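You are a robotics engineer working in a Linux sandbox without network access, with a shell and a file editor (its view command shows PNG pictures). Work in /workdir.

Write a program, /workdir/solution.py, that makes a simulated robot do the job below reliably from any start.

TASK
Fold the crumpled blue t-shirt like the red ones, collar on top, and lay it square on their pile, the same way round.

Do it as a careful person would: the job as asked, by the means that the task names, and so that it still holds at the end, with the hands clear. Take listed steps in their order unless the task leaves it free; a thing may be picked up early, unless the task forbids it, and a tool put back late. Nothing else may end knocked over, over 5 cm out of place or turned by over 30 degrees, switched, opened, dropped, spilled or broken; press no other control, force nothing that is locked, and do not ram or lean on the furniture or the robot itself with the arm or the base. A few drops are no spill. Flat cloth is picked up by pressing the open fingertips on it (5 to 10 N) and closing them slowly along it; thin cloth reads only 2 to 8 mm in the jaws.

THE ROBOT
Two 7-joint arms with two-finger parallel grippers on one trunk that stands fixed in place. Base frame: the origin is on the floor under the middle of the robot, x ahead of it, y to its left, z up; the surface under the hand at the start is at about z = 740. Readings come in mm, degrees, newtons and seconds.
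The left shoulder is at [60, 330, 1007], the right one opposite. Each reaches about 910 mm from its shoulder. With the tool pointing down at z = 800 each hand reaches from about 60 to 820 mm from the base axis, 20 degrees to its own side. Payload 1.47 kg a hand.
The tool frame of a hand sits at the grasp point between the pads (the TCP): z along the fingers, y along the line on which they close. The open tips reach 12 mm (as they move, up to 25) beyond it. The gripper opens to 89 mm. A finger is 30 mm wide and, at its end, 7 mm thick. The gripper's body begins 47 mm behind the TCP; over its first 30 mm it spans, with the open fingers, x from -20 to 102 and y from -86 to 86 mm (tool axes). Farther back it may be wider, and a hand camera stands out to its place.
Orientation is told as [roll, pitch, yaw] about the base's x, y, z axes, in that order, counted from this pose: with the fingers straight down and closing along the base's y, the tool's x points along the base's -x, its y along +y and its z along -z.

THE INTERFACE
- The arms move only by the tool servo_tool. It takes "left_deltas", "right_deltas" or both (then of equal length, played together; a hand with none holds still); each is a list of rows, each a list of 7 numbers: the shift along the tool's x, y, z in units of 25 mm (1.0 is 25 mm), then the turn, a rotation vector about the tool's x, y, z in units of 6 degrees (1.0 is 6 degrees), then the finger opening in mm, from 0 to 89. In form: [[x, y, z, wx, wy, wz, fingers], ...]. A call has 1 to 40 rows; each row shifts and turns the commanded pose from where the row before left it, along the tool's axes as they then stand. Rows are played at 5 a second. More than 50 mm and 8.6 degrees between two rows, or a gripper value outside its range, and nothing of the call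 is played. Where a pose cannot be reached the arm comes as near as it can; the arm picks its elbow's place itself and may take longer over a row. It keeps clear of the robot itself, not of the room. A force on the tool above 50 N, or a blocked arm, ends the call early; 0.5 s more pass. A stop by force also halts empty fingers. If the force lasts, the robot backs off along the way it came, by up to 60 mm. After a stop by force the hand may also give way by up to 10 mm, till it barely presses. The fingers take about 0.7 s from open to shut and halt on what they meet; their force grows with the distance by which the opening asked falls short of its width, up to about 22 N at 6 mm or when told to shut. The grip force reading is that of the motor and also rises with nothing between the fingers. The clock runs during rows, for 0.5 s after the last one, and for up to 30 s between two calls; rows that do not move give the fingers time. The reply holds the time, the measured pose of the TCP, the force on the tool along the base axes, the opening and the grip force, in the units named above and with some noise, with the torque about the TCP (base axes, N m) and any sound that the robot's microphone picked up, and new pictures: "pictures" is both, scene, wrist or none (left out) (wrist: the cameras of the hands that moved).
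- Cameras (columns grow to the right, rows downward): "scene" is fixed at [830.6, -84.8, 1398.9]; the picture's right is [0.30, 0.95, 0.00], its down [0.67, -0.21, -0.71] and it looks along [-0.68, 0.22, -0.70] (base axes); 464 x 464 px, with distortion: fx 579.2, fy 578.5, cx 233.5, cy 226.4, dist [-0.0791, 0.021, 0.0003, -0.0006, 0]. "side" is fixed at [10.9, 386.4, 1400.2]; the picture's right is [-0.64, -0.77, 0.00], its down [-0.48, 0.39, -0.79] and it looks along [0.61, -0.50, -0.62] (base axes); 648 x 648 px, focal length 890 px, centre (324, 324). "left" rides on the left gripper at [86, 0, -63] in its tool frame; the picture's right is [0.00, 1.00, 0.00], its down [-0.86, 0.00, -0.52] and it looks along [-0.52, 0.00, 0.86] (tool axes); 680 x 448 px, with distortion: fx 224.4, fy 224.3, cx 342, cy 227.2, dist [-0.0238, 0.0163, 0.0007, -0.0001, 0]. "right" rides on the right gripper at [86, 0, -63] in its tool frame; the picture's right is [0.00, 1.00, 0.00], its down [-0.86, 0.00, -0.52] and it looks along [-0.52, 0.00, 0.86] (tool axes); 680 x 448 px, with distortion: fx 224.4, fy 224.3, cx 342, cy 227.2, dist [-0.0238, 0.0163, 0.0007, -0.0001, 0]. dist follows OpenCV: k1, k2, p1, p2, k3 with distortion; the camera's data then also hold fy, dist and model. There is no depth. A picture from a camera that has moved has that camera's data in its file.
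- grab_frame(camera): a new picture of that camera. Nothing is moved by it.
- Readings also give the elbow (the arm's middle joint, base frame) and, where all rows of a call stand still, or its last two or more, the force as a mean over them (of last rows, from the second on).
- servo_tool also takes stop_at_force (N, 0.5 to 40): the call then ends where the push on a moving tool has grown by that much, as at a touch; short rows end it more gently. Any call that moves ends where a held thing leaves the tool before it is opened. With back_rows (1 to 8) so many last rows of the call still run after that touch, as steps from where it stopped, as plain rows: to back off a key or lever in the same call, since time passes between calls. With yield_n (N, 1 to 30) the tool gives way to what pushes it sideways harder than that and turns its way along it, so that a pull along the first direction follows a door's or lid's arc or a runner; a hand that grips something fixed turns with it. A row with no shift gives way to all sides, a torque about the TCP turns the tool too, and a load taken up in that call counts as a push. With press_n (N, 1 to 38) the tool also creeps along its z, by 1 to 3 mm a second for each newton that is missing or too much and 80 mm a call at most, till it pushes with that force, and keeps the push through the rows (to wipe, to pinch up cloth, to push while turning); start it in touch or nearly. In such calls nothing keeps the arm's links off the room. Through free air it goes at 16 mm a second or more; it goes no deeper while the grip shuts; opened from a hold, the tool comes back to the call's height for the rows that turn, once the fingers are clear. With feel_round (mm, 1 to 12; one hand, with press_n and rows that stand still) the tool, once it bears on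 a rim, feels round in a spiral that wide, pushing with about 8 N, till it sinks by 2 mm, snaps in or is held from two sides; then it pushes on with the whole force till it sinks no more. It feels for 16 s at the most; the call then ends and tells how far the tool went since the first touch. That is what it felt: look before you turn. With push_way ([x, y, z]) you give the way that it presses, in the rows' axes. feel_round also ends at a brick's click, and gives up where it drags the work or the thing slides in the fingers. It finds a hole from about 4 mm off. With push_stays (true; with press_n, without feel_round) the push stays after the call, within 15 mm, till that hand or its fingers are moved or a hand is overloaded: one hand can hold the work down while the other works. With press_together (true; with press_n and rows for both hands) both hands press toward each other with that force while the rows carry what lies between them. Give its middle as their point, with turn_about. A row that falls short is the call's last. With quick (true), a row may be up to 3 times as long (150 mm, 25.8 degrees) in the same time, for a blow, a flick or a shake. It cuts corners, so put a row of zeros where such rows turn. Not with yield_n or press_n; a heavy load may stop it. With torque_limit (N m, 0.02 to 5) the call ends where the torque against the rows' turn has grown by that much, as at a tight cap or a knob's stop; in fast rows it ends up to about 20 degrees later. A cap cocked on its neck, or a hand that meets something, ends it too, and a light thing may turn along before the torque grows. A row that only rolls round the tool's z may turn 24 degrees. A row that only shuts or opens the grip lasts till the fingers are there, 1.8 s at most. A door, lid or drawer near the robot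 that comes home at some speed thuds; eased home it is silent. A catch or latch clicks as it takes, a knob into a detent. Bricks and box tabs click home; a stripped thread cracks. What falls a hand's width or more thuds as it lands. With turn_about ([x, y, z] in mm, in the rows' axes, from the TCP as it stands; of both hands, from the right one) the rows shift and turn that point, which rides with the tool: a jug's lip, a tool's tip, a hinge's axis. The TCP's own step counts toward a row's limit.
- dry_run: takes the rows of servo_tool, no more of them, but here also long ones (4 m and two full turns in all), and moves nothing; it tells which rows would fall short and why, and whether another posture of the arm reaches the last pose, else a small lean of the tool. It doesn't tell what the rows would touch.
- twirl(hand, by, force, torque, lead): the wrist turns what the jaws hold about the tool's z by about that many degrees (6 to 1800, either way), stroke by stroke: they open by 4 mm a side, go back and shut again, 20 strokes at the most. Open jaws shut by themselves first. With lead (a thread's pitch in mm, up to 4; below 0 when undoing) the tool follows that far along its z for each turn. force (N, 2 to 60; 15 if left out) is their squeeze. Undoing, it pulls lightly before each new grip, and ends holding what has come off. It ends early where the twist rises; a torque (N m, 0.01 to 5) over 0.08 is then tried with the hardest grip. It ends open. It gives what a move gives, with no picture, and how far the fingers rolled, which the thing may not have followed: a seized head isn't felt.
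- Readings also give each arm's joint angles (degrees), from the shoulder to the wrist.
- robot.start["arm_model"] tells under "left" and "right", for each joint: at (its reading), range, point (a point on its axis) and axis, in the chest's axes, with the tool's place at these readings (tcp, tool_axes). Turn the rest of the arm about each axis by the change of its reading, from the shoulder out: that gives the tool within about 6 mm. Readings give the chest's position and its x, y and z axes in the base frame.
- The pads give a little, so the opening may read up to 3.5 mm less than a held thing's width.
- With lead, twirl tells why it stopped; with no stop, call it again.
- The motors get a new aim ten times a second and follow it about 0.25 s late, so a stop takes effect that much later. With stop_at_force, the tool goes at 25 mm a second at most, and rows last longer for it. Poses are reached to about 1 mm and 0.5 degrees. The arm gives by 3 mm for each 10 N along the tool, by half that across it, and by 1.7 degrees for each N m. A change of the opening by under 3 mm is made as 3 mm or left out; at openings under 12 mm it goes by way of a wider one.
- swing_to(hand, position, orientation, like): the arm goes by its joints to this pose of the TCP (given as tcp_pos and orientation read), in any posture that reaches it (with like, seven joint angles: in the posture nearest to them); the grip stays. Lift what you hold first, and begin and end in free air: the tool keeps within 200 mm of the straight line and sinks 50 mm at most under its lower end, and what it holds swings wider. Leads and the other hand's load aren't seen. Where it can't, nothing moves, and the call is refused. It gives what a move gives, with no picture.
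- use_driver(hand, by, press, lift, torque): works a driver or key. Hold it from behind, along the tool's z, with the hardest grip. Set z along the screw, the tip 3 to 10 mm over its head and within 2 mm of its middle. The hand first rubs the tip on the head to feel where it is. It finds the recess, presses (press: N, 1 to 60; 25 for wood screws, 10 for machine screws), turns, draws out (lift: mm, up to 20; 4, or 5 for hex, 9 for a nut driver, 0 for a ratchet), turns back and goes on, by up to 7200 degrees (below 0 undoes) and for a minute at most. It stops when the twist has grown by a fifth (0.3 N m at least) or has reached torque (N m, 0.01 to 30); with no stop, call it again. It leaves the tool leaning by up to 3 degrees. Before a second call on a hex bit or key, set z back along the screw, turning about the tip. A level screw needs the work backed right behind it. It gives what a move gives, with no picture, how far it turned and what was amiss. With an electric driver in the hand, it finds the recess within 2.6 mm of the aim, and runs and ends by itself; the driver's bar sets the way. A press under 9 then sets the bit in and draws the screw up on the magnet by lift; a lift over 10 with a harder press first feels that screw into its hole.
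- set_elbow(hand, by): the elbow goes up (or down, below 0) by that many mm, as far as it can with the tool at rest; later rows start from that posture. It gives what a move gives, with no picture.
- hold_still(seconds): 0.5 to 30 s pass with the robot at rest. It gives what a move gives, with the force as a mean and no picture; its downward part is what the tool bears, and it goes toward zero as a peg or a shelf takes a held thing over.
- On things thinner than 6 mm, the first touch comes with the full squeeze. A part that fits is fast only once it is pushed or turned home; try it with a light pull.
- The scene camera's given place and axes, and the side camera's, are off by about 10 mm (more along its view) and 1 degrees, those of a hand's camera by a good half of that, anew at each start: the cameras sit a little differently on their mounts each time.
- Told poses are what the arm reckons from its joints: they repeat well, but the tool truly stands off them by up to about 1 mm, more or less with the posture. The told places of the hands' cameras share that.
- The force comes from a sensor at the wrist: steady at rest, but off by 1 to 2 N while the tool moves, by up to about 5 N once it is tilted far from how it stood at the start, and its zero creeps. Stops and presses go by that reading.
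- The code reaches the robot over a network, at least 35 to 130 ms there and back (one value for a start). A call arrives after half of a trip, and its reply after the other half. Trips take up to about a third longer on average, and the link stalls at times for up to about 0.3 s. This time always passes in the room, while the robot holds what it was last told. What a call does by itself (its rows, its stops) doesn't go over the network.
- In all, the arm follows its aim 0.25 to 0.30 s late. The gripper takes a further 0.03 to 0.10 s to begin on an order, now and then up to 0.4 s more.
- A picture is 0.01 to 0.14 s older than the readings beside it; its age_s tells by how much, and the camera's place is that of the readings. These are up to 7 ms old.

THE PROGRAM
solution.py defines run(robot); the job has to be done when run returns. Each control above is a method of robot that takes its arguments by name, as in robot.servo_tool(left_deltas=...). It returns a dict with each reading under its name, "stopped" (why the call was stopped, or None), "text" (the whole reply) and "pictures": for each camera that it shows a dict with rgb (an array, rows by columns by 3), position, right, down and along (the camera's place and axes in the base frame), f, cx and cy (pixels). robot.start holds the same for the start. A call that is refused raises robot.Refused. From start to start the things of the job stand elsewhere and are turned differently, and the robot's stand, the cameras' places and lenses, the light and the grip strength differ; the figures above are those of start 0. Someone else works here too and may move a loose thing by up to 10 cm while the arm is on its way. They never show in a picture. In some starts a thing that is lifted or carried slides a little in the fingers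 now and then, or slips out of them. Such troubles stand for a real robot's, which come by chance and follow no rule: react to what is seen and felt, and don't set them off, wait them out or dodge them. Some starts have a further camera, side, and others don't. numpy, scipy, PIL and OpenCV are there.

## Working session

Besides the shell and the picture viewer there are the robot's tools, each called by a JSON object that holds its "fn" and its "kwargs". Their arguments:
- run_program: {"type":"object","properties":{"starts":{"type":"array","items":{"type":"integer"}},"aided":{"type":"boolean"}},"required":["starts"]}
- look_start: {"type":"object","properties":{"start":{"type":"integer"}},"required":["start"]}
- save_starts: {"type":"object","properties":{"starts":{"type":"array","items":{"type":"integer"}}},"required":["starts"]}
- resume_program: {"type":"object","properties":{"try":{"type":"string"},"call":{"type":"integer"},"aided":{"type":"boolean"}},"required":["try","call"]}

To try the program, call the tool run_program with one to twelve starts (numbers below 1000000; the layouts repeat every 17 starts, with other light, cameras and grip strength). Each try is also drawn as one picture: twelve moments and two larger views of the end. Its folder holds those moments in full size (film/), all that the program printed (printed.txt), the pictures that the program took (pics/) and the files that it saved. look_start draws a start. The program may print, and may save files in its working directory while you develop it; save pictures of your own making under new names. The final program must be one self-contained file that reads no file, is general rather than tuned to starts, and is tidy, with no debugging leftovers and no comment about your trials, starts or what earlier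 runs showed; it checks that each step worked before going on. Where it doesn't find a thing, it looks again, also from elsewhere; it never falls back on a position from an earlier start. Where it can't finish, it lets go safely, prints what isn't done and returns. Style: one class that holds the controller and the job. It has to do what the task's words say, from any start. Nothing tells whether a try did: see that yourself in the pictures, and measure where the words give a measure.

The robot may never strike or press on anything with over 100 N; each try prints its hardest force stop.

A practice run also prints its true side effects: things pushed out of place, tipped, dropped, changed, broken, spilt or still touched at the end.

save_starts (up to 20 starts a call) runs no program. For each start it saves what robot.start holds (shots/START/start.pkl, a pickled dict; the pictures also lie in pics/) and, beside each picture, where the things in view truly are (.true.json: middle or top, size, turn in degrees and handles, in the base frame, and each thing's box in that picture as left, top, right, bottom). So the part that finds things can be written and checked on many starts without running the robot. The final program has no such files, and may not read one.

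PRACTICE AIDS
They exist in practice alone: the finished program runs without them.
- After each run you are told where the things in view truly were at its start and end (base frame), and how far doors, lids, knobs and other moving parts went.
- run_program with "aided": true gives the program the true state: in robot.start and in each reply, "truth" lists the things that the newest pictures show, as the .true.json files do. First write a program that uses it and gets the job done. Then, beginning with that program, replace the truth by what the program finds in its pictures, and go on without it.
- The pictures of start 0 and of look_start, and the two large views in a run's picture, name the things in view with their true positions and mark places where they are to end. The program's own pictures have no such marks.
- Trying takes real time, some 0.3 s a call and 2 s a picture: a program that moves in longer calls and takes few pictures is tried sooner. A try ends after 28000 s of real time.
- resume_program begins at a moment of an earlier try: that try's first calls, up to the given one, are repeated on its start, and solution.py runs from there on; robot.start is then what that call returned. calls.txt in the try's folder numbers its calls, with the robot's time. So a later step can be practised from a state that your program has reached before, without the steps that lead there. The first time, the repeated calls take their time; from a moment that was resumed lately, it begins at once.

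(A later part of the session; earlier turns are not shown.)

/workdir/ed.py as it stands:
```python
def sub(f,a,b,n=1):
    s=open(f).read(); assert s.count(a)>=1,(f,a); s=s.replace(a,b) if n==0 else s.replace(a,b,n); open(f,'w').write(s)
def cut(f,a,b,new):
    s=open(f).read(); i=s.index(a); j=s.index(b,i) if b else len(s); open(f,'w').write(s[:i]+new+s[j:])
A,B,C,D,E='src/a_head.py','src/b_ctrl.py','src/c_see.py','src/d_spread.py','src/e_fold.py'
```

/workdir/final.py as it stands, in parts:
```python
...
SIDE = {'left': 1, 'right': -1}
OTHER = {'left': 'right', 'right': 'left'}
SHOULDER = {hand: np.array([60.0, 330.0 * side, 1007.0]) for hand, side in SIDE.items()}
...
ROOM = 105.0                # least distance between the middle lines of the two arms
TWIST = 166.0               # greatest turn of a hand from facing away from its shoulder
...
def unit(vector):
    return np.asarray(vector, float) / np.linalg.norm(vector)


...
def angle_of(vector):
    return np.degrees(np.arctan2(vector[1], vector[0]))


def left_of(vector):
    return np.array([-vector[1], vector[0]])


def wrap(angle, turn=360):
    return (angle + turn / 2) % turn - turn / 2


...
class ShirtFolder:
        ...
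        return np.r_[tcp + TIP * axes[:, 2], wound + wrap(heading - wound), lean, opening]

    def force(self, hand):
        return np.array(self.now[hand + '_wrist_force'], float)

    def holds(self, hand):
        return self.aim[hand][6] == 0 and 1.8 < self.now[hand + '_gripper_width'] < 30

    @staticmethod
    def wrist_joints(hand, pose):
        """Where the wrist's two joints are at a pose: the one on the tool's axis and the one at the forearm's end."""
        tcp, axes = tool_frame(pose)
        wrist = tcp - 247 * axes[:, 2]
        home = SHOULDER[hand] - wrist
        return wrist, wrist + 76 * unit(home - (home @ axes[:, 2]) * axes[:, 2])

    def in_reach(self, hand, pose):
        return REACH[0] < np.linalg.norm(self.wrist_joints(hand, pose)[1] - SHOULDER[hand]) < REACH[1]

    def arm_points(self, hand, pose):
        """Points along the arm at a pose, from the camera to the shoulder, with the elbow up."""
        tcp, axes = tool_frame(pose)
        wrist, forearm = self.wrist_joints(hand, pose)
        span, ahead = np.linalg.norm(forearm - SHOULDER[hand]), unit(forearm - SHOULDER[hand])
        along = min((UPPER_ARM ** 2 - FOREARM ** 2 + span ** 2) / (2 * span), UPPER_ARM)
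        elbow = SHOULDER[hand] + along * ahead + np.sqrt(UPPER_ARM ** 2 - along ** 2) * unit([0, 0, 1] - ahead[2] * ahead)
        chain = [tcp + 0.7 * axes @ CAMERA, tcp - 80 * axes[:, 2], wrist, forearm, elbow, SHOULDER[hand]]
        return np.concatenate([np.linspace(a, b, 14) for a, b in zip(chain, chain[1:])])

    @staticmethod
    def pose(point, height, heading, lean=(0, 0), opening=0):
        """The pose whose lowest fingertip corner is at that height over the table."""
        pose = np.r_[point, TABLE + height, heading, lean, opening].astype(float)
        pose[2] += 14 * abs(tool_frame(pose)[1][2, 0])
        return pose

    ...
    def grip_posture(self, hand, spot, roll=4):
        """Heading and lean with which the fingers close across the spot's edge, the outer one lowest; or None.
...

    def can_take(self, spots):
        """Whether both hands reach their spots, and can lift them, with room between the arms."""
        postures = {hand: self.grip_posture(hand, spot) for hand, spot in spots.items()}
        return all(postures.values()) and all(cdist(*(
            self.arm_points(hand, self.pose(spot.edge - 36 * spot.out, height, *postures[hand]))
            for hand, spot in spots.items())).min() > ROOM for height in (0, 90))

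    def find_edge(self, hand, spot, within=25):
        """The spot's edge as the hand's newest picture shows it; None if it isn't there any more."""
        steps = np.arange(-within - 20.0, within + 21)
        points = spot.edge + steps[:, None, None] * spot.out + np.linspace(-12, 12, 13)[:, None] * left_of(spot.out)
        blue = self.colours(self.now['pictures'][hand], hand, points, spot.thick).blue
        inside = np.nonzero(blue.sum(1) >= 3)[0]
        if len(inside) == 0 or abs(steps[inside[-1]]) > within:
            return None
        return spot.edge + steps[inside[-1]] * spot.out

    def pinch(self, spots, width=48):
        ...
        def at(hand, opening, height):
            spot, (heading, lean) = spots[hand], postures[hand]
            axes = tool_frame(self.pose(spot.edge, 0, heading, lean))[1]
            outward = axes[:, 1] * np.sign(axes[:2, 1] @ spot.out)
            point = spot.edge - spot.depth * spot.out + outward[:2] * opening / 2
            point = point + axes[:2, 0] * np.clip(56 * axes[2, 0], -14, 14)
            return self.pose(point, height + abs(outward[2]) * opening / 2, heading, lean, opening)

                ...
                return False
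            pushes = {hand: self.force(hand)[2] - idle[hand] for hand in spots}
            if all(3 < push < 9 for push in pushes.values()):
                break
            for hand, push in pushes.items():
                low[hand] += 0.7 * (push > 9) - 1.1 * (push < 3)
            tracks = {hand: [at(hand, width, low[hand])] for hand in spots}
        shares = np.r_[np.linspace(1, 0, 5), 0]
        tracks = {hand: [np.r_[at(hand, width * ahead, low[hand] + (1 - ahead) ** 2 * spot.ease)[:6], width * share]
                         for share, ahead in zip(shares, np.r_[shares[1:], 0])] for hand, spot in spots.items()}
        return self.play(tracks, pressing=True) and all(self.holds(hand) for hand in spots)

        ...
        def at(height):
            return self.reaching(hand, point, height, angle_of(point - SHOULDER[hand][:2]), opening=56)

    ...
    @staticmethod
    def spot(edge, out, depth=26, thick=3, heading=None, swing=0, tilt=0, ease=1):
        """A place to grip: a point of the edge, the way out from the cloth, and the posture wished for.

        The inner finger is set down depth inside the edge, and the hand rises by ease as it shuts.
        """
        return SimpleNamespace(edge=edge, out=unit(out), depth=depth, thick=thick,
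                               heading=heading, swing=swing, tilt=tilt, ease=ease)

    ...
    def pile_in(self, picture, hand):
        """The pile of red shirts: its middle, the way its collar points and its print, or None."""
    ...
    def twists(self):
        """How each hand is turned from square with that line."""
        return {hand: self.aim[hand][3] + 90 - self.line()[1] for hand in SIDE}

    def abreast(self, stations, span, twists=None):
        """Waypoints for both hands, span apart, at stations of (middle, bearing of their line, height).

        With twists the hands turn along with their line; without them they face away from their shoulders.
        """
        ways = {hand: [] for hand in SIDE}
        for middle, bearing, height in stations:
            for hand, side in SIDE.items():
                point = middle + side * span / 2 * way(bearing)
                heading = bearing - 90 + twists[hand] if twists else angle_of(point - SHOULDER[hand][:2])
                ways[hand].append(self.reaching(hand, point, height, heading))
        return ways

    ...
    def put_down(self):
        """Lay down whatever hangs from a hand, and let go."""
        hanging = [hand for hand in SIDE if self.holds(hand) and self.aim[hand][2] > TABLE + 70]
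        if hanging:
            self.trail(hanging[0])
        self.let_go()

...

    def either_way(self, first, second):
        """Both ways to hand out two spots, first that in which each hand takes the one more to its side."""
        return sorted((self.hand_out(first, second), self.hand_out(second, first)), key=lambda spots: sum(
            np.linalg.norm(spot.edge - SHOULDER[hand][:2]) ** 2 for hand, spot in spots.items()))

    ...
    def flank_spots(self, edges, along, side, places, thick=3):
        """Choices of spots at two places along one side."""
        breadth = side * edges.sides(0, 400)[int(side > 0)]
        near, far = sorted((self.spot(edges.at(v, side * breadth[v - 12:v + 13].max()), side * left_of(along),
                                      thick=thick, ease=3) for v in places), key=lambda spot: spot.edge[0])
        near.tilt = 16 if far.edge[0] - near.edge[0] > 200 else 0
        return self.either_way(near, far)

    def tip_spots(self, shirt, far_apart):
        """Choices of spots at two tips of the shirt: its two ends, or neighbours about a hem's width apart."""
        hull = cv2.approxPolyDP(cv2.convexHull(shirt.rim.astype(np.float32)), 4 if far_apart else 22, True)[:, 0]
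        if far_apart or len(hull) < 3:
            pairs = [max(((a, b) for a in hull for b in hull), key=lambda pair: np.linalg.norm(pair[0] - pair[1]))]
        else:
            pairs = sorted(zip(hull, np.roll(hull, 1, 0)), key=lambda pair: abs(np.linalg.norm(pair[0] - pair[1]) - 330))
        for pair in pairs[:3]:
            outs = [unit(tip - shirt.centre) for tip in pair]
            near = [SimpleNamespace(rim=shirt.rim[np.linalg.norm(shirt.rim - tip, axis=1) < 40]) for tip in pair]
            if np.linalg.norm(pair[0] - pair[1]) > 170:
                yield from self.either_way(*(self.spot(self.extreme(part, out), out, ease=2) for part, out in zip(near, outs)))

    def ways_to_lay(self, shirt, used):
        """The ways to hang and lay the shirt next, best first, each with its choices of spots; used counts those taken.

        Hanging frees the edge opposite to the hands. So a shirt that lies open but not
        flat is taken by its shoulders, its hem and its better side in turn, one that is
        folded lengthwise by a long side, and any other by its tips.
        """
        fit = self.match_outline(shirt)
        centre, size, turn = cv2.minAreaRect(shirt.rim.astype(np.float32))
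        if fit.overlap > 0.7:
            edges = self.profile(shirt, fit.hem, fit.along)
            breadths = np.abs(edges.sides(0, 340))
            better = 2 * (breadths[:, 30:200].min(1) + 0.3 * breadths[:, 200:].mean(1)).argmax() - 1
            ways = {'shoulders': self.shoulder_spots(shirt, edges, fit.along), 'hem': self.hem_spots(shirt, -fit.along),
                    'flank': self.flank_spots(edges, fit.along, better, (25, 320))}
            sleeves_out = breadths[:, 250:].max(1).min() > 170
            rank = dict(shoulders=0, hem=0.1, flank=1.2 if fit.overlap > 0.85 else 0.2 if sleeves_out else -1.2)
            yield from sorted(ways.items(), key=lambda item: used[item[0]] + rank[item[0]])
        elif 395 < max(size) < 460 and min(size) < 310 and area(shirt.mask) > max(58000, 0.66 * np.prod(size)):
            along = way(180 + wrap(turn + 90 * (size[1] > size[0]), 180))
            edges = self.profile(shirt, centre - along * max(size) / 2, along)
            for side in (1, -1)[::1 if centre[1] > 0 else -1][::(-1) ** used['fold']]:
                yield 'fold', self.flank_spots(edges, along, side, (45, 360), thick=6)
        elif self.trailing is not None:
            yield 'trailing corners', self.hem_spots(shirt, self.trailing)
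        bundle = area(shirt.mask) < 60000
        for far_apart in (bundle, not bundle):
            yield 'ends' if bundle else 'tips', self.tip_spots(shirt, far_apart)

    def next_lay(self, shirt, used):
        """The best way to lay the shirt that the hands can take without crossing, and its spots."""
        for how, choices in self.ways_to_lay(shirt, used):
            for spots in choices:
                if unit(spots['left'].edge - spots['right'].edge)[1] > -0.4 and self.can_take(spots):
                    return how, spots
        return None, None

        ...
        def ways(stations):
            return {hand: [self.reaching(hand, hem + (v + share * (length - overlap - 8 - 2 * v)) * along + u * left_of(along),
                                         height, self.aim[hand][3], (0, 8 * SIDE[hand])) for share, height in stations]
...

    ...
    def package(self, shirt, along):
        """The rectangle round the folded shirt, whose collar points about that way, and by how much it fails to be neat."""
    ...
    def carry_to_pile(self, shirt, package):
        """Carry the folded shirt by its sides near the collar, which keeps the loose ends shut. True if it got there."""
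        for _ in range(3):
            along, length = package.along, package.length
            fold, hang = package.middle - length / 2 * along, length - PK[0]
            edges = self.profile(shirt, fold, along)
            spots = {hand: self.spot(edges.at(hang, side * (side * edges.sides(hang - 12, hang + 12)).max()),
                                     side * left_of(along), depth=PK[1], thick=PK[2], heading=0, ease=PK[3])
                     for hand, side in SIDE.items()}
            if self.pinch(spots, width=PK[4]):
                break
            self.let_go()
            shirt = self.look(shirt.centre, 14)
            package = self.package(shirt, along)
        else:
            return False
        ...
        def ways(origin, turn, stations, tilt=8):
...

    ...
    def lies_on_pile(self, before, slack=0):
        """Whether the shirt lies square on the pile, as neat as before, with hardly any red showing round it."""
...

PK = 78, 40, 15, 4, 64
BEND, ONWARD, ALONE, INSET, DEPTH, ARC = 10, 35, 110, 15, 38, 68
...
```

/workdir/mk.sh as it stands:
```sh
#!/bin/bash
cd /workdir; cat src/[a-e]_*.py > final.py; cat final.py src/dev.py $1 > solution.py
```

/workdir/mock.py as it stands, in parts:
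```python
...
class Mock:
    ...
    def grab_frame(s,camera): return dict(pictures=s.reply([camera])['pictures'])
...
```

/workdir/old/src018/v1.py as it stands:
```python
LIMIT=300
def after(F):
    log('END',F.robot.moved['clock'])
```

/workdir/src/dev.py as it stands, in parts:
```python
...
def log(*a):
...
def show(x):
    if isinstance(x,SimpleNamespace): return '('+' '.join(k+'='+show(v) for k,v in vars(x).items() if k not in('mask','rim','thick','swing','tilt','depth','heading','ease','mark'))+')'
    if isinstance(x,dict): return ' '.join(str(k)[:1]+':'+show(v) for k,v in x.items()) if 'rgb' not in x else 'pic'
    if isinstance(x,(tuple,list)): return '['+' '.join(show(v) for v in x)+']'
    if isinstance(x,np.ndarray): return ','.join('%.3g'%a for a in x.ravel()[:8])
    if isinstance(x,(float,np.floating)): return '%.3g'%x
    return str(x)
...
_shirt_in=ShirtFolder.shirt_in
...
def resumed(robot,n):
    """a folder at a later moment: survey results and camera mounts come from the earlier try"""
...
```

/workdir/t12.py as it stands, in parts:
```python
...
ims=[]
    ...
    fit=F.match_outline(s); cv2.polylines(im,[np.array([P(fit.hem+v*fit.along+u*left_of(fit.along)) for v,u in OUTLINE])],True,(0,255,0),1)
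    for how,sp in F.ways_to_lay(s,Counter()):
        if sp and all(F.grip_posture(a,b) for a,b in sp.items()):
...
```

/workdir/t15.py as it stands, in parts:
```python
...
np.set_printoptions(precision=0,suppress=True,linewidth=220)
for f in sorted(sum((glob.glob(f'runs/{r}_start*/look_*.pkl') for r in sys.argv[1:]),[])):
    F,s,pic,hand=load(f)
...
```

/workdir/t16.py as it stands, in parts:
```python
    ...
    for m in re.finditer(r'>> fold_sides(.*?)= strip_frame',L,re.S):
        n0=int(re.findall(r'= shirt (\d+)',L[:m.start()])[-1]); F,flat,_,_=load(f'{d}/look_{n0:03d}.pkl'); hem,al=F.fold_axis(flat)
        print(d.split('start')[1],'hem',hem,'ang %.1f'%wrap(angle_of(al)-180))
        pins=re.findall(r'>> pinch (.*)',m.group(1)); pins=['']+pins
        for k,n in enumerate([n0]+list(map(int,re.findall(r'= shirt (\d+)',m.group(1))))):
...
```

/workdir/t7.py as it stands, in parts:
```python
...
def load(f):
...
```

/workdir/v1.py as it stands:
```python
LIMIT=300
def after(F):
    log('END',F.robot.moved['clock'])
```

```bash
cd /workdir && cat > e13.py <<'EOF'
from ed import *
cut(B,"    def can_take(self, spots):","    def find_edge(",'''    def can_take(self, spots):
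        """Whether both hands reach their spots and can lift them, with neither under the other's arm or close to it."""
        for hand, spot in spots.items():
            own, other = (each.edge - SHOULDER[hand][:2] for each in (spot, spots[OTHER[hand]]))
            if other @ own < own @ own and SIDE[hand] * other @ left_of(unit(own)) > -70:
                return False
        postures = {hand: self.grip_posture(hand, spot) for hand, spot in spots.items()}
        return all(postures.values()) and all(cdist(*(
            self.arm_points(hand, self.pose(spot.edge - 36 * spot.out, height, *postures[hand]))
            for hand, spot in spots.items())).min() > ROOM for height in (0, 90))

''')
sub(D,'''                heading = bearing - 90 + twists[hand] if twists else angle_of(point - SHOULDER[hand][:2])
''','''                ahead = angle_of(point - SHOULDER[hand][:2])
                heading = np.clip(bearing - 90 + twists[hand], ahead - TWIST, ahead + TWIST) if twists else ahead
''')
cut(D,"    @staticmethod\n    def hand_out","    def either_way",'''    @staticmethod
    def hand_out(left, right):
        """The spots for the two hands. Of two hands on one edge the nearer leans back; side by side they turn their cameras apart."""
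        spots = {'left': copy(left), 'right': copy(right)}
        for hand, spot in spots.items():
            away, ahead = spot.edge - spots[OTHER[hand]].edge, angle_of(spot.edge - SHOULDER[hand][:2])
            if unit(away) @ spot.out > 0.6:
                continue
            if abs(away[0]) > abs(away[1]):
                spot.tilt = 16 if away[0] < 0 else 0
            elif np.linalg.norm(away) < 290:
                spot.heading = ahead + np.clip(wrap(angle_of(away) - ahead), -70, 70)
        return spots

''')
cut(D,"        near, far = sorted((self.spot(edges.at(v, side","    def tip_spots",'''        return self.either_way(*(self.spot(edges.at(v, side * breadth[v - 12:v + 13].max()), side * left_of(along),
                                           thick=thick, ease=3) for v in places))

''')
EOF
python3 e13.py && ./mk.sh v1.py && K="Pup Nup P N" python3 t17.py 0 9 | grep -v flank; K="strip foldL foldR up back Phalfup Nhalfup Pup Nup P N" python3 mock.py 0 3 9 11 14
```

```text
Pup 0 along -0,-100 up True 0.96
    shoulders ['660,-145', '410,-145'] cross -0.00 [('-0', '-24,-4'), ('-0', '-16,-4')] 143
    hem ['691,261', '379,261'] cross -0.00 [('-45', '3,3'), ('45', '-3,3')] 79
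Pup 9 along 0,-100 up True 0.97
    shoulders ['717,5', '467,8'] cross -0.01 [('0', '-8,-4'), ('0', '-16,-4')] 127
    hem ['749,411', '437,411'] cross 0.00 [('-45', '3,3'), ('45', '-28,-23')] 119
Nup 0 along -0,100 up True 0.96
    shoulders ['410,296', '660,296'] cross -0.00 [('0', '-16,4'), ('30', '-47,-23')] 111
    hem ['379,-107', '691,-107'] cross -0.00 [('-45', '-3,-3'), ('45', '3,-3')] 112
Nup 9 along 0,100 up True 0.96
    shoulders ['467,446', '717,447'] cross -0.00 [('-0', '-16,4'), None] -1
    hem ['437,43', '749,43'] cross 0.00 [('-45', '-3,-3'), ('45', '-11,-17')] 157
P 0 along -0,-100 up False 0.96
    shoulders ['410,-145', '660,-145'] cross 0.00 [('-0', '-16,-4'), ('-0', '-0,-4')] 128
    hem ['379,261', '691,261'] cross 0.00 [('45', '-3,3'), ('65', '-18,-49')] 227
P 9 along 0,-100 up False 0.97
    shoulders ['467,8', '717,5'] cross 0.01 [('0', '-16,-4'), ('0', '-8,-4')] 144
    hem ['437,411', '749,411'] cross -0.00 [('45', '-3,3'), None] -1
N 0 along -0,100 up False 0.96
    shoulders ['660,296', '410,296'] cross 0.00 [('0', '-0,4'), ('0', '-16,4')] 101
    hem ['691,-107', '379,-107'] cross 0.00 [('-85', '2,28'), ('-45', '-3,-3')] 232
N 9 along 0,100 up False 0.96
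    shoulders ['717,447', '467,446'] cross 0.00 [('-0', '0,4'), ('60', '-32,-46')] 209
    hem ['749,43', '437,43'] cross -0.00 [('-85', '1,32'), ('-45', '-3,-3')] 204
strip 0 fold True 0.54 ['681,-16', '366,-16'] [] 77
strip 3 fold True 0.54 ['741,-123', '426,-123'] ['left far640', 'left far650', 'left lean>50', 'left twist140'] 53
strip 9 fold True 0.55 ['739,135', '424,135'] ['right lean>50'] 13
strip 11 fold True 0.54 ['789,92', '474,92'] ['left far640', 'left lean>50', 'right lean>50'] -1
strip 14 fold True 0.55 ['424,92', '739,92'] [] 40
foldL 0 flank True 0.80 ['703,-81', '409,-150'] [] 103
foldL 3 shoulders True 0.81 ['372,-135', '389,-353'] ['left lean>50', 'left twist140'] 104
foldL 9 flank True 0.80 ['763,70', '469,1'] ['right lean>50'] 71
foldL 11 shoulders True 0.80 ['420,81', '437,-139'] ['left lean>50', 'right lean>50'] 98
foldL 14 flank True 0.81 ['763,-157', '468,-225'] ['left lean>50'] 31
foldR 0 flank True 0.80 ['408,303', '703,234'] [] 63
foldR 3 flank True 0.81 ['468,12', '763,-58'] ['left lean>50'] 73
foldR 9 shoulders True 0.81 ['388,367', '370,147'] ['right lean>50', 'right twist-150'] 109
foldR 11 shoulders True 0.81 ['436,138', '420,-81'] ['left lean>50', 'right lean>50'] 97
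foldR 14 flank True 0.81 ['469,225', '763,158'] ['right lean>50'] 30
up 0 flank True 0.97 ['701,-81', '406,-150'] [] 104
up 3 tips True 0.96 ['786,-60', '455,9'] ['left lean>50'] 35
up 9 tips True 0.97 ['453,2', '784,73'] ['right lean>50'] 39
up 11 tips True 0.96 ['833,154', '834,-154'] ['left lean>50', 'right lean>50'] 56
up 14 flank True 0.97 ['760,-157', '465,-226'] [] 41
back 0 flank True 0.97 ['320,-81', '615,-150'] [] 99
back 3 tips True 0.96 ['686,10', '356,-60'] ['left lean>50'] 104
back 9 tips True 0.96 ['354,72', '685,1'] ['right lean>50'] 108
back 11 flank True 0.96 ['723,226', '428,157'] ['left lean>50', 'right lean>50'] 38
back 14 flank True 0.96 ['674,226', '379,158'] [] 58
Phalfup 0 flank True 0.78 ['578,241', '644,-53'] [] 56
Phalfup 3 flank True 0.78 ['637,-52', '706,-347'] ['left lean>50'] 119
Phalfup 9 flank True 0.78 ['635,391', '703,97'] ['right lean>50'] 125
Phalfup 11 flank True 0.78 ['685,163', '752,-131'] ['left lean>50', 'right lean>50'] 58
Phalfup 14 flank True 0.77 ['635,163', '703,-131'] [] 58
Nhalfup 0 flank True 0.77 ['645,210', '577,-84'] [] 59
Nhalfup 3 flank True 0.77 ['705,-83', '637,-378'] ['left lean>50'] 119
Nhalfup 9 flank True 0.77 ['704,360', '635,66'] ['right lean>50'] 117
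Nhalfup 11 flank True 0.77 ['753,133', '684,-162'] ['left lean>50', 'right lean>50'] 59
Nhalfup 14 flank True 0.77 ['704,133', '635,-162'] [] 59
Pup 0 shoulders True 0.96 ['660,-142', '410,-142'] [] 48
Pup 3 hem True 0.96 ['750,-32', '440,-32'] [] 54
Pup 9 shoulders True 0.97 ['717,9', '467,9'] ['right lean>50'] 25
Pup 11 flank True 0.97 ['799,161', '869,-134'] ['left lean>50', 'right lean>50'] 90
Pup 14 flank True 0.97 ['750,161', '820,-134'] [] 85
Nup 0 shoulders True 0.96 ['410,295', '660,295'] ['right lean>50'] 10
Nup 3 shoulders True 0.96 ['470,3', '720,3'] ['left lean>50'] 24
Nup 9 hem True 0.96 ['438,44', '748,44'] [] 56
Nup 11 flank True 0.96 ['868,135', '799,-160'] ['left lean>50', 'right lean>50'] 90
Nup 14 flank True 0.97 ['819,135', '750,-160'] [] 84
P 0 shoulders True 0.96 ['410,-142', '660,-142'] [] 19
P 3 hem True 0.96 ['440,-32', '750,-32'] [] 42
P 9 shoulders True 0.97 ['467,9', '717,9'] ['right lean>50', 'right twist-150'] 34
P 11 flank True 0.97 ['799,161', '869,-134'] ['left lean>50', 'right lean>50'] 90
P 14 hem True 0.97 ['437,183', '748,184'] ['right lean>50'] 96
N 0 hem True 0.96 ['691,-107', '380,-106'] [] 84
N 3 shoulders True 0.96 ['720,3', '470,3'] ['left lean>50', 'left twist140'] 29
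N 9 hem True 0.96 ['748,44', '438,44'] [] 40
N 11 flank True 0.96 ['868,135', '799,-160'] ['left lean>50', 'right lean>50'] 90
N 14 hem True 0.97 ['748,-184', '437,-183'] ['left lean>50'] 96
```

```bash
cd /workdir && for f in runs/01[5678]_start*/log.txt; do awk -v f=$f '/^>> lay_on_pile/{p=1} p&&/^>> pinch/{q++} p&&q&&/^[0-9]+ t=/{n++; if($0~/w[0-9]\.[0-9]\||w1[0-9]\.[0-9]\|/){k++; if(k<=2) print f, $0}} /lies_on_pile|^>> open_up|^>> lay_by/{p=0;q=0;k=0}' $f; done | cut -c6-170
```

```text
016_start222/log.txt 71 t=175.2 re=1938 n6 l 604,94,768 o14,0,178 F-1,2,9 w16.5| r 602,-44,770 o-14,0,178 F-0,-4,11 w15.1|  !!left hand out of reach, approached as f
016_start222/log.txt 72 t=178.1 re=1975 n11 l 497,108,1033 o30,8,180 F1,0,-0 w5.7| r 492,-51,1033 o-30,8,176 F-0,0,-0 w7.6| 
016_start240/log.txt 66 t=159.2 re=1866 n6 l 626,75,769 o14,1,180 F0,1,10 w7.2| r 629,-64,769 o-14,1,180 F-0,-1,11 w4.0| 
016_start240/log.txt 67 t=162.2 re=1908 n11 l 502,89,1034 o30,8,-178 F-0,0,-1 w6.5| r 506,-77,1032 o-30,8,178 F-0,0,-0 w3.5| 
016_start313/log.txt 71 t=174.0 re=1960 n6 l 581,48,771 o14,0,-180 F0,-1,15 w10.5| r 584,-54,772 o-14,0,180 F-1,-3,14 w7.5| 
016_start313/log.txt 72 t=176.9 re=1991 n11 l 471,60,1033 o30,8,-178 F-1,-0,-0 w9.5| r 470,-65,1032 o-30,8,178 F-0,0,0 w6.5| 
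016_start354/log.txt 65 t=169.4 re=1860 n6 l 613,58,774 o14,0,180 F0,-0,15 w8.8| r 614,-60,771 o-14,0,-180 F-1,-1,11 w7.1| 
016_start354/log.txt 66 t=172.3 re=1934 n11 l 492,71,1031 o30,8,-178 F0,-1,-0 w6.8| r 493,-73,1030 o-30,8,178 F0,1,-1 w6.8| 
016_start373/log.txt 62 t=156.3 re=1818 n6 l 626,56,768 o14,1,-179 F-0,2,8 w6.9| r 629,-66,770 o-14,1,-179 F-2,-2,13 w7.6| 
016_start373/log.txt 63 t=159.1 re=1886 n11 l 499,66,1030 o30,8,-177 F0,0,-1 w6.9| r 501,-82,1029 o-31,8,178 F-0,0,-1 w6.9| 
017_start419/log.txt 70 t=174.8 re=1689 n6 l 621,66,771 o14,0,-179 F0,1,11 w6.3| r 623,-64,772 o-14,0,-179 F-1,-1,13 w6.9| 
017_start419/log.txt 71 t=177.7 re=1754 n11 l 496,75,1032 o30,8,-177 F0,0,-0 w6.0| r 499,-79,1032 o-30,8,179 F-1,-0,1 w6.3| 
018_start512/log.txt 81 t=195.7 re=2250 n6 l 645,65,771 o14,1,176 F0,2,12 w8.4| r 639,-47,771 o-14,1,177 F0,-0,11 w8.0| 
018_start512/log.txt 82 t=198.7 re=2349 n11 l 529,84,1032 o30,8,178 F-0,-1,-0 w7.6| r 522,-54,1032 o-30,8,174 F-1,-0,-0 w7.6| 
018_start514/log.txt 88 t=223.4 re=2580 n6 l 619,43,770 o14,1,-175 F1,-0,12 w9.3| r 630,-65,771 o-14,1,-175 F-1,-1,14 w8.1| 
018_start514/log.txt 89 t=226.2 re=2655 n11 l 500,48,1031 o30,8,-173 F0,-0,-0 w9.3| r 511,-88,1031 o-30,8,-178 F1,1,0 w7.5| 
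018_start516/log.txt 74 t=175.2 re=2098 n6 l 617,72,770 o14,0,-179 F0,2,10 w8.1| r 619,-36,771 o-14,1,-179 F1,1,12 w9.2| 
018_start516/log.txt 75 t=178.1 re=2239 n11 l 504,81,1032 o30,8,-177 F0,0,-1 w7.3| r 507,-52,1033 o-30,8,179 F-0,0,0 w8.4| 
018_start524/log.txt 70 t=179.9 re=2329 n6 l 600,28,770 o14,1,178 F0,0,12 w7.9| r 596,-80,772 o-14,1,178 F-1,-2,14 w6.8| 
018_start524/log.txt 71 t=182.8 re=2414 n11 l 490,44,1031 o30,8,180 F0,-1,-1 w6.8| r 487,-88,1032 o-30,8,176 F-0,-0,-0 w6.5| 
018_start526/log.txt 78 t=184.7 re=2154 n6 l 624,69,771 o14,1,-180 F-0,1,11 w7.1| r 624,-47,770 o-14,1,-179 F-0,-2,11 w8.5| 
018_start526/log.txt 79 t=187.6 re=2271 n11 l 502,80,1032 o30,8,-177 F-1,0,-0 w6.5| r 503,-61,1033 o-30,8,178 F-0,0,-0 w7.5| 
```

```bash
cd /workdir && grep -n -A22 '^>> lay_on_pile' runs/018_start524/log.txt | cut -c1-220; ls runs/018_start524 | grep -E 'c0(6[5-9]|7)|look_0[67]' | grep -v cam | tr '\n' ' '; cat z.py | head -30
```

```text
119:>> lay_on_pile [0.999,-0.0413] l:False
120-61 t=166.7 re=2139 n6 l 402,370,1025 o0,-0,180 F0,0,0 w88.7| r 495,-16,1188 o0,14,180 F-0,0,0 w88.4| 
121-  J grab_frame 62 -32,-28,20,132,10,75,-16 | -6,10,54,75,-19,89,45
122-  = print_in (centre=465,-436 angle=-87.6 area=3.28e+03)
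123-  = shirt 62 (centre=566,-21.2 face_up=True whole=True) area 36476.0
124-   TRUTH [[664, -17, 755], [648, -67, 759], [620, -94, 749], [564, -19, 748], [669, -17, 759]] 0.26 777.0
125-  = strip_frame [463,-17.8 0.999,-0.0376]
126-  = untidiness 12.9
127-63 t=169.5 re=2144 n5 l 400,370,1025 o0,-0,180 F0,-0,0 w88.7| r 470,-442,1187 o-0,14,-180 F0,0,0 w88.4| 
128-  J grab_frame 64 -32,-28,20,132,10,75,-16 | -28,-18,8,103,7,82,-20
129-  = print_in (centre=466,-443 angle=-86.2 area=3.41e+03)
130-  = pile_in (centre=524,-443 angle=1.82e-14 length=216 width=178)
131->> pinch [l:(edge=599,67.1 out=0.0376,0.999) r:(edge=593,-114 out=-0.0376,-0.999)] w:64
132-65 t=172.4 re=2153 n6 l 601,66,847 o13,-0,178 F0,-0,0 w64.1| r 592,-112,846 o-14,0,178 F-0,1,0 w63.5| 
133-  = find_edge 599,65.1
134-  = find_edge 592,-115
135-66 t=175.2 re=2189 n7 l 599,62,769 o14,0,178 F0,-0,0 w64.1| r 593,-112,770 o-14,0,178 F0,0,1 w63.5| 
136-67 t=176.1 re=2205 n1 l 598,61,768 o14,0,178 F0,0,1 w64.1| r 593,-112,769 o-14,0,178 F0,0,1 w63.5| 
137-68 t=176.9 re=2224 n1 l 598,61,768 o14,0,178 F-0,-0,2 w64.1| r 593,-112,768 o-14,0,178 F-0,0,3 w63.5| 
138-69 t=177.7 re=2244 n1 l 598,61,768 o13,0,178 F-1,0,4 w64.4| r 593,-112,768 o-13,0,178 F0,1,3 w63.5| 
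139-70 t=179.9 re=2329 n6 l 600,28,770 o14,1,178 F0,0,12 w7.9| r 596,-80,772 o-14,1,178 F-1,-2,14 w6.8| 
140-71 t=182.8 re=2414 n11 l 490,44,1031 o30,8,180 F0,-1,-1 w6.8| r 487,-88,1032 o-30,8,176 F-0,-0,-0 w6.5| 
141-72 t=186.4 re=2493 n11 l 351,-380,1034 o31,13,-176 F0,-2,-1 w6.8| r 352,-510,1033 o-31,13,176 F0,0,0 w6.5| 
c065_le.jpg c065_ri.jpg c070_le.jpg c070_ri.jpg c071_le.jpg c071_ri.jpg c072_le.jpg c072_ri.jpg c073_le.jpg c073_ri.jpg look_062.pkl look_062.png look_078.pkl look_078.png import sys,cv2,numpy as np
# z.py COLS HALFW HALFH RUN start:call ...   zoomed middle of looks
cols,hw,hh=map(int,sys.argv[1:4]); run=sys.argv[4]; ims=[]
for a in sys.argv[5:]:
    s,c=a.split(':'); im=cv2.imread(f'runs/{run}_start{s}/look_{int(c):03d}.png')[300-hh:300+hh,300-hw:300+hw]
    k=min(2.0,1560/cols/(2*hw)); im=cv2.resize(im,None,fx=k,fy=k,interpolation=cv2.INTER_CUBIC)
    im=np.clip(im.astype(float)*190/np.percentile(im[...,0][im[...,0]>im[...,2].astype(int)+25],80),0,255).astype(np.uint8)
    cv2.putText(im,a,(4,16),0,0.55,(0,0,255),2); ims.append(im)
while len(ims)%cols: ims.append(ims[0]*0)
cv2.imwrite('v/m.png',np.vstack([np.hstack(ims[i:i+cols]) for i in range(0,len(ims),cols)]))
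```

```bash
cd /workdir/runs/018_start524 && python3 - <<'EOF'
import cv2,numpy as np
ims=[cv2.imread(f) for f in ['c070_ri.jpg','c071_ri.jpg','c070_le.jpg','c071_le.jpg']]
ims=[cv2.resize(i[100:400,140:540],None,fx=1.8,fy=1.8,interpolation=cv2.INTER_CUBIC) for i in ims]
ims=[np.clip(i*1.5,0,255).astype(np.uint8) for i in ims]
cv2.imwrite('/workdir/v/m.png',np.vstack([np.hstack(ims[:2]),np.hstack(ims[2:])]))
EOF
```

```text
(no output)
```

View /workdir/v/m.png

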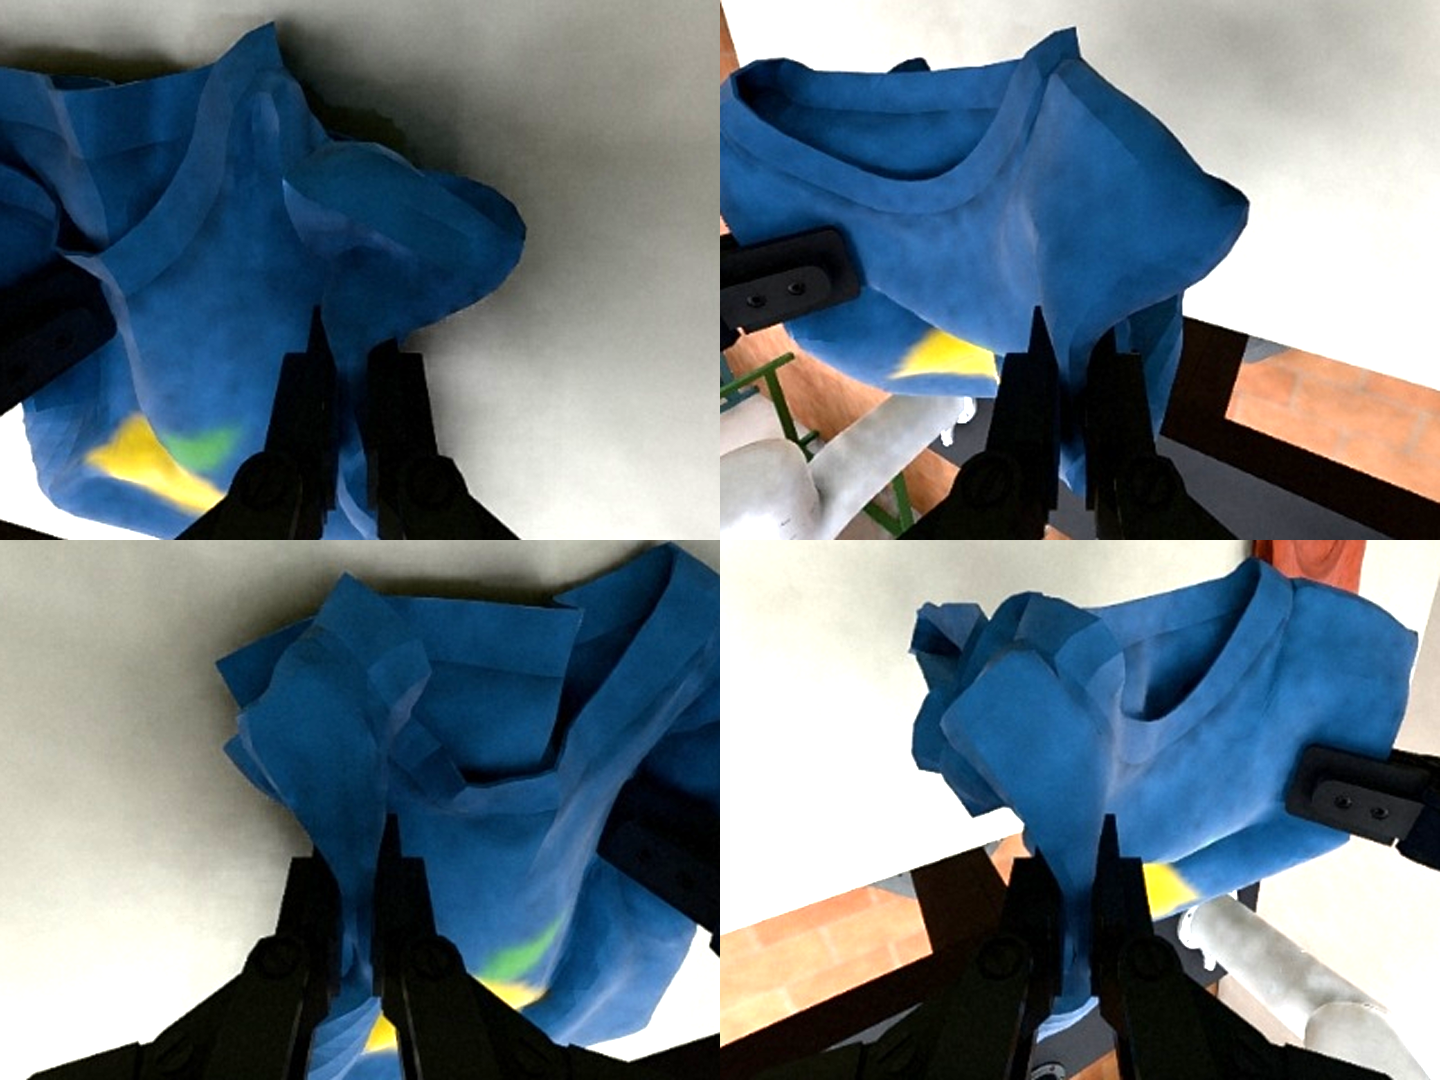

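```bash
cd /workdir && cat > e14.py <<'EOF'
from ed import *
sub(D,'''            rank = dict(shoulders=0, hem=0.1, flank=1.2 if fit.overlap > 0.85 else 0.2 if sleeves_out else -1.2)
''','''            rank = dict(shoulders=0 if fit.along[0] < -0.7 else 0.15, hem=0.1,
                        flank=1.2 if fit.overlap > 0.85 else 0.2 if sleeves_out else -1.2)
''')
sub(D,'''                    'flank': self.flank_spots(edges, fit.along, better, (25, 320))}
''','''                    'flank': self.flank_spots(edges, fit.along, better, (25, 320))}
            if fit.overlap > 0.85:
                ways['flank'] += self.flank_spots(edges, fit.along, -better, (25, 320))
''')
sub(B,"low[hand] + (1 - ahead) ** 2 * spot.ease)","low[hand] + (1 - ahead) ** spot.late * spot.ease)")
sub(B,"swing=0, tilt=0, ease=1):","swing=0, tilt=0, ease=1, late=2):")
sub(B,"tilt=tilt, ease=ease)","tilt=tilt, ease=ease, late=late)")
sub(E,"heading=0, ease=PK[3])","heading=0, ease=PK[3], late=PK[5])")
sub(E,"PK = 78, 40, 15, 4, 64","PK = 80, 44, 23, 4, 66, 5")
sub('src/dev.py',"'heading','ease',","'heading','ease','late',")
EOF
python3 e14.py; cp runs/018_start524/survey.pkl v/survey_524.pkl; python3 -c "
import pickle;print(pickle.load(open('v/survey_524.pkl','rb')).keys())"
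cat > v1.py <<'EOF'
LIMIT=420
def after(F):
    log('END',F.robot.moved['clock'])
_run=run
def run(robot):
    if robot.start['clock']<5: return _run(robot)
    try:
        F=resumed(robot,63)
        pic,hand,mount,h=pickle.load(open('/workdir/runs/018_start524/look_062.pkl','rb'))
        shirt=_shirt_in(F,pic,hand,h); package=F.package(shirt,np.array([1.,0]))
        F.pile=F.pile_in(F.robot.grab_frame(camera='right')['pictures']['right'],'right')
        F.carry_to_pile(shirt,package); F.put_down(); F.lies_on_pile(package); log('END')
    except Exception: log(traceback.format_exc())
EOF
./mk.sh v1.py; python3 mock.py 0 1 2 3 4 7 8 9 11 14 15 16; sed -n 60,66p runs/018_start524/calls.txt | cut -c1-150; rm -rf old/src019; cp -r src old/src019
sed -i 's/^    for how,sp in F.ways_to_lay(s,Counter()):/    for how,sp in [F.next_lay(s,Counter())]:/' t12.py; head -12 t7.py
```

```text
dict_keys(['mount', 'pile', 'table_edge', 'free_side', 'middle', 'collar_x', 'slack'])
0 113 ['fold_in_half:right twist-150', 'turn_in:right lean>50'] {'lay_by_tips': 59, 'lay_by_hem': 51, 'carry_to_pile': 56}
1 113 ['fold_in_half:right twist-150', 'turn_in:right lean>50'] {'lay_by_tips': 52, 'lay_by_hem': 37, 'carry_to_pile': 56}
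2 113 ['fold_in_half:right twist-150'] {'lay_by_tips': 54, 'lay_by_hem': 50, 'carry_to_pile': 56}
3 138 ['fold_in_half:left twist140', 'fold_in_half:left twist150', 'turn_in:left far640'] {'lay_by_tips': 4, 'turn_in': 52, 'after turn_in': 44, 'carry_to_pile': 56}
4 113 ['fold_in_half:left twist140', 'fold_in_half:right twist-150'] {'lay_by_tips': 57, 'lay_by_hem': 50, 'carry_to_pile': 52}
7 113 ['fold_in_half:left twist140', 'fold_in_half:right twist-150'] {'lay_by_tips': 59, 'lay_by_hem': 47, 'carry_to_pile': 56}
8 114 ['fold_in_half:right twist-150', 'fold_in_half:right twist-160', 'turn_in:left lean>50', 'turn_in:right lean>50'] {'lay_by_tips': 58, 'lay_by_hem': 49, 'carry_to_pile': 56}
9 118 ['fold_in_half:right twist-150', 'fold_in_half:right twist-160'] {'lay_by_tips': 53, 'lay_by_hem': 26, 'after turn_in': 67, 'carry_to_pile': 56}
11 112 ['fold_in_half:left twist140', 'fold_in_half:right twist-150', 'turn_in:left lean>50', 'turn_in:right lean>50'] {'lay_by_tips': 42, 'turn_in': 42, 'carry_to_pile': 56}
14 114 ['after carry_to_pile:left lean>50', 'carry_to_pile:left lean>50', 'fold_in_half:left twist140', 'fold_in_half:right twist-150'] {'lay_by_tips': 52, 'lay_by_hem': 37, 'carry_to_pile': 56}
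15 113 ['fold_in_half:right twist-150', 'turn_in:right lean>50'] {'lay_by_tips': 59, 'lay_by_hem': 50, 'carry_to_pile': 56}
16 114 ['fold_in_half:left twist140', 'fold_in_half:right twist-150'] {'lay_by_tips': 50, 'lay_by_hem': 51, 'carry_to_pile': 49}
60 163.9 s servo_tool
61 166.7 s servo_tool
62 166.8 s grab_frame
63 169.5 s servo_tool
64 169.5 s grab_frame
65 172.4 s servo_tool
66 175.2 s servo_tool
import sys,glob,pickle,os
exec(open('/workdir/final.py').read())
def load(f):
    pic,hand,mount,h=pickle.load(open(f,'rb')); F=ShirtFolder.__new__(ShirtFolder); F.mount={hand:mount}
    sv=os.path.dirname(f)+'/survey.pkl'
    if os.path.exists(sv): F.__dict__.update(pickle.load(open(sv,'rb')))
    return F,F.shirt_in(pic,hand,h),pic,hand
if __name__=='__main__':
  np.set_printoptions(precision=0,suppress=True,linewidth=200)
  for f in sorted(sum((glob.glob(a) for a in sys.argv[1:]),[])):
    F,s,pic,hand=load(f); fit=F.match_outline(s)
    if fit.overlap<0.78 or area(s.mask)<115000: continue
```

```bash
cd /workdir && cat > t18.py <<'EOF'
from t7 import *
import re
for d in sorted(glob.glob('runs/018_start*')+glob.glob('runs/017_start*')):
    L=open(d+'/log.txt').read(); looks=sorted(glob.glob(d+'/look_*.pkl'))
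    first=re.search(r'>> pinch (.*)',L).group(1); n=int(re.findall(r'= shirt (\d+)',L[:L.index('>> pinch')])[-1])
    F,s,pic,hand=load(d+'/look_%03d.pkl'%n); F.slack=0; F.trailing=None
    how,sp=F.next_lay(s,Counter())
    print(d[5:],int(d.split('start')[1])%17,how,[np.round(sp[h].edge).astype(int).tolist() for h in SIDE] if sp else None,re.findall(r'edge=([-0-9.,e+]+)',first))
EOF
python3 t18.py
```

```text
017_start409 1 ends [[630, 184], [678, -76]] ['630,184', '678,-75.8']
017_start410 2 ends [[467, 124], [575, -118]] ['467,124', '575,-118']
017_start411 3 ends [[564, -207], [703, -431]] ['564,-207', '703,-431']
017_start413 5 ends [[425, 296], [451, 35]] ['425,296', '451,34.5']
017_start414 6 ends [[417, 175], [630, 19]] ['417,175', '630,19.3']
017_start415 7 ends [[531, 170], [617, -81]] ['531,170', '617,-81.5']
017_start416 8 ends [[567, 226], [637, -29]] ['567,226', '637,-28.7']
017_start417 9 ends [[554, 316], [651, 70]] ['554,316', '651,70.4']
017_start419 11 ends [[596, 120], [662, -136]] ['596,120', '662,-136']
017_start422 14 ends [[549, 4], [710, -204]] ['549,4.4', '710,-204']
017_start428 3 ends [[566, -208], [703, -429]] ['566,-208', '703,-429']
017_start434 9 ends [[551, 322], [649, 78]] ['551,322', '649,78.4']
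018_start511 1 ends [[636, 190], [684, -72]] ['636,190', '684,-72.1']
018_start512 2 ends [[463, 124], [571, -117]] ['463,124', '571,-117']
018_start513 3 ends [[571, -201], [712, -428]] ['571,-201', '712,-428']
018_start514 4 ends [[463, 146], [620, -64]] ['463,146', '620,-64.1']
018_start516 6 ends [[419, 173], [634, 19]] ['419,173', '634,19.3']
018_start517 7 ends [[535, 174], [620, -76]] ['535,174', '620,-76.3']
018_start518 8 ends [[568, 226], [637, -30]] ['568,226', '637,-29.6']
018_start519 9 ends [[548, 314], [646, 68]] ['548,314', '646,68.5']
018_start521 11 ends [[597, 124], [661, -132]] ['597,124', '661,-132']
018_start524 14 ends [[547, 6], [708, -204]] ['547,6.36', '708,-204']
018_start525 15 ends [[403, 241], [576, 44]] ['403,241', '576,43.5']
018_start526 16 ends [[446, 100], [534, -150]] ['446,100', '534,-150']
```

{"fn": "resume_program", "kwargs": {"try": "018_start524", "call": 63, "aided": true}}

```text
start 524: the program ran to its end; ended at 199 s after 16 calls; force stops 0; side effects: none; picture: runs/019_start524/film.png
truly, at the start (base frame, mm): blue t-shirt middle [604.0, -123.0, 766.0], its own corners (two of the hem, then the upper outer ends) [[623.0, -127.0, 741.0], [581.0, -74.0, 741.0], [555.0, -42.0, 745.0], [680.0, -186.0, 741.0]], the middle of its top edge [588.0, -9.0, 741.0], 24% lying open; folded red t-shirt middle [525.0, -444.0, 771.0], turned -89.0 degrees; folded red t-shirt middle [535.0, -440.0, 750.0], turned -91.0 degrees
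truly, at the end (base frame, mm): blue t-shirt middle [523.0, -447.0, 796.0], its own corners (two of the hem, then the upper outer ends) [[625.0, -430.0, 788.0], [605.0, -482.0, 800.0], [579.0, -507.0, 795.0], [515.0, -425.0, 795.0]], the middle of its top edge [625.0, -436.0, 791.0], 25% lying open; folded red t-shirt middle [525.0, -444.0, 771.0], turned -89.0 degrees; folded red t-shirt middle [535.0, -440.0, 750.0], turned -91.0 degrees
```

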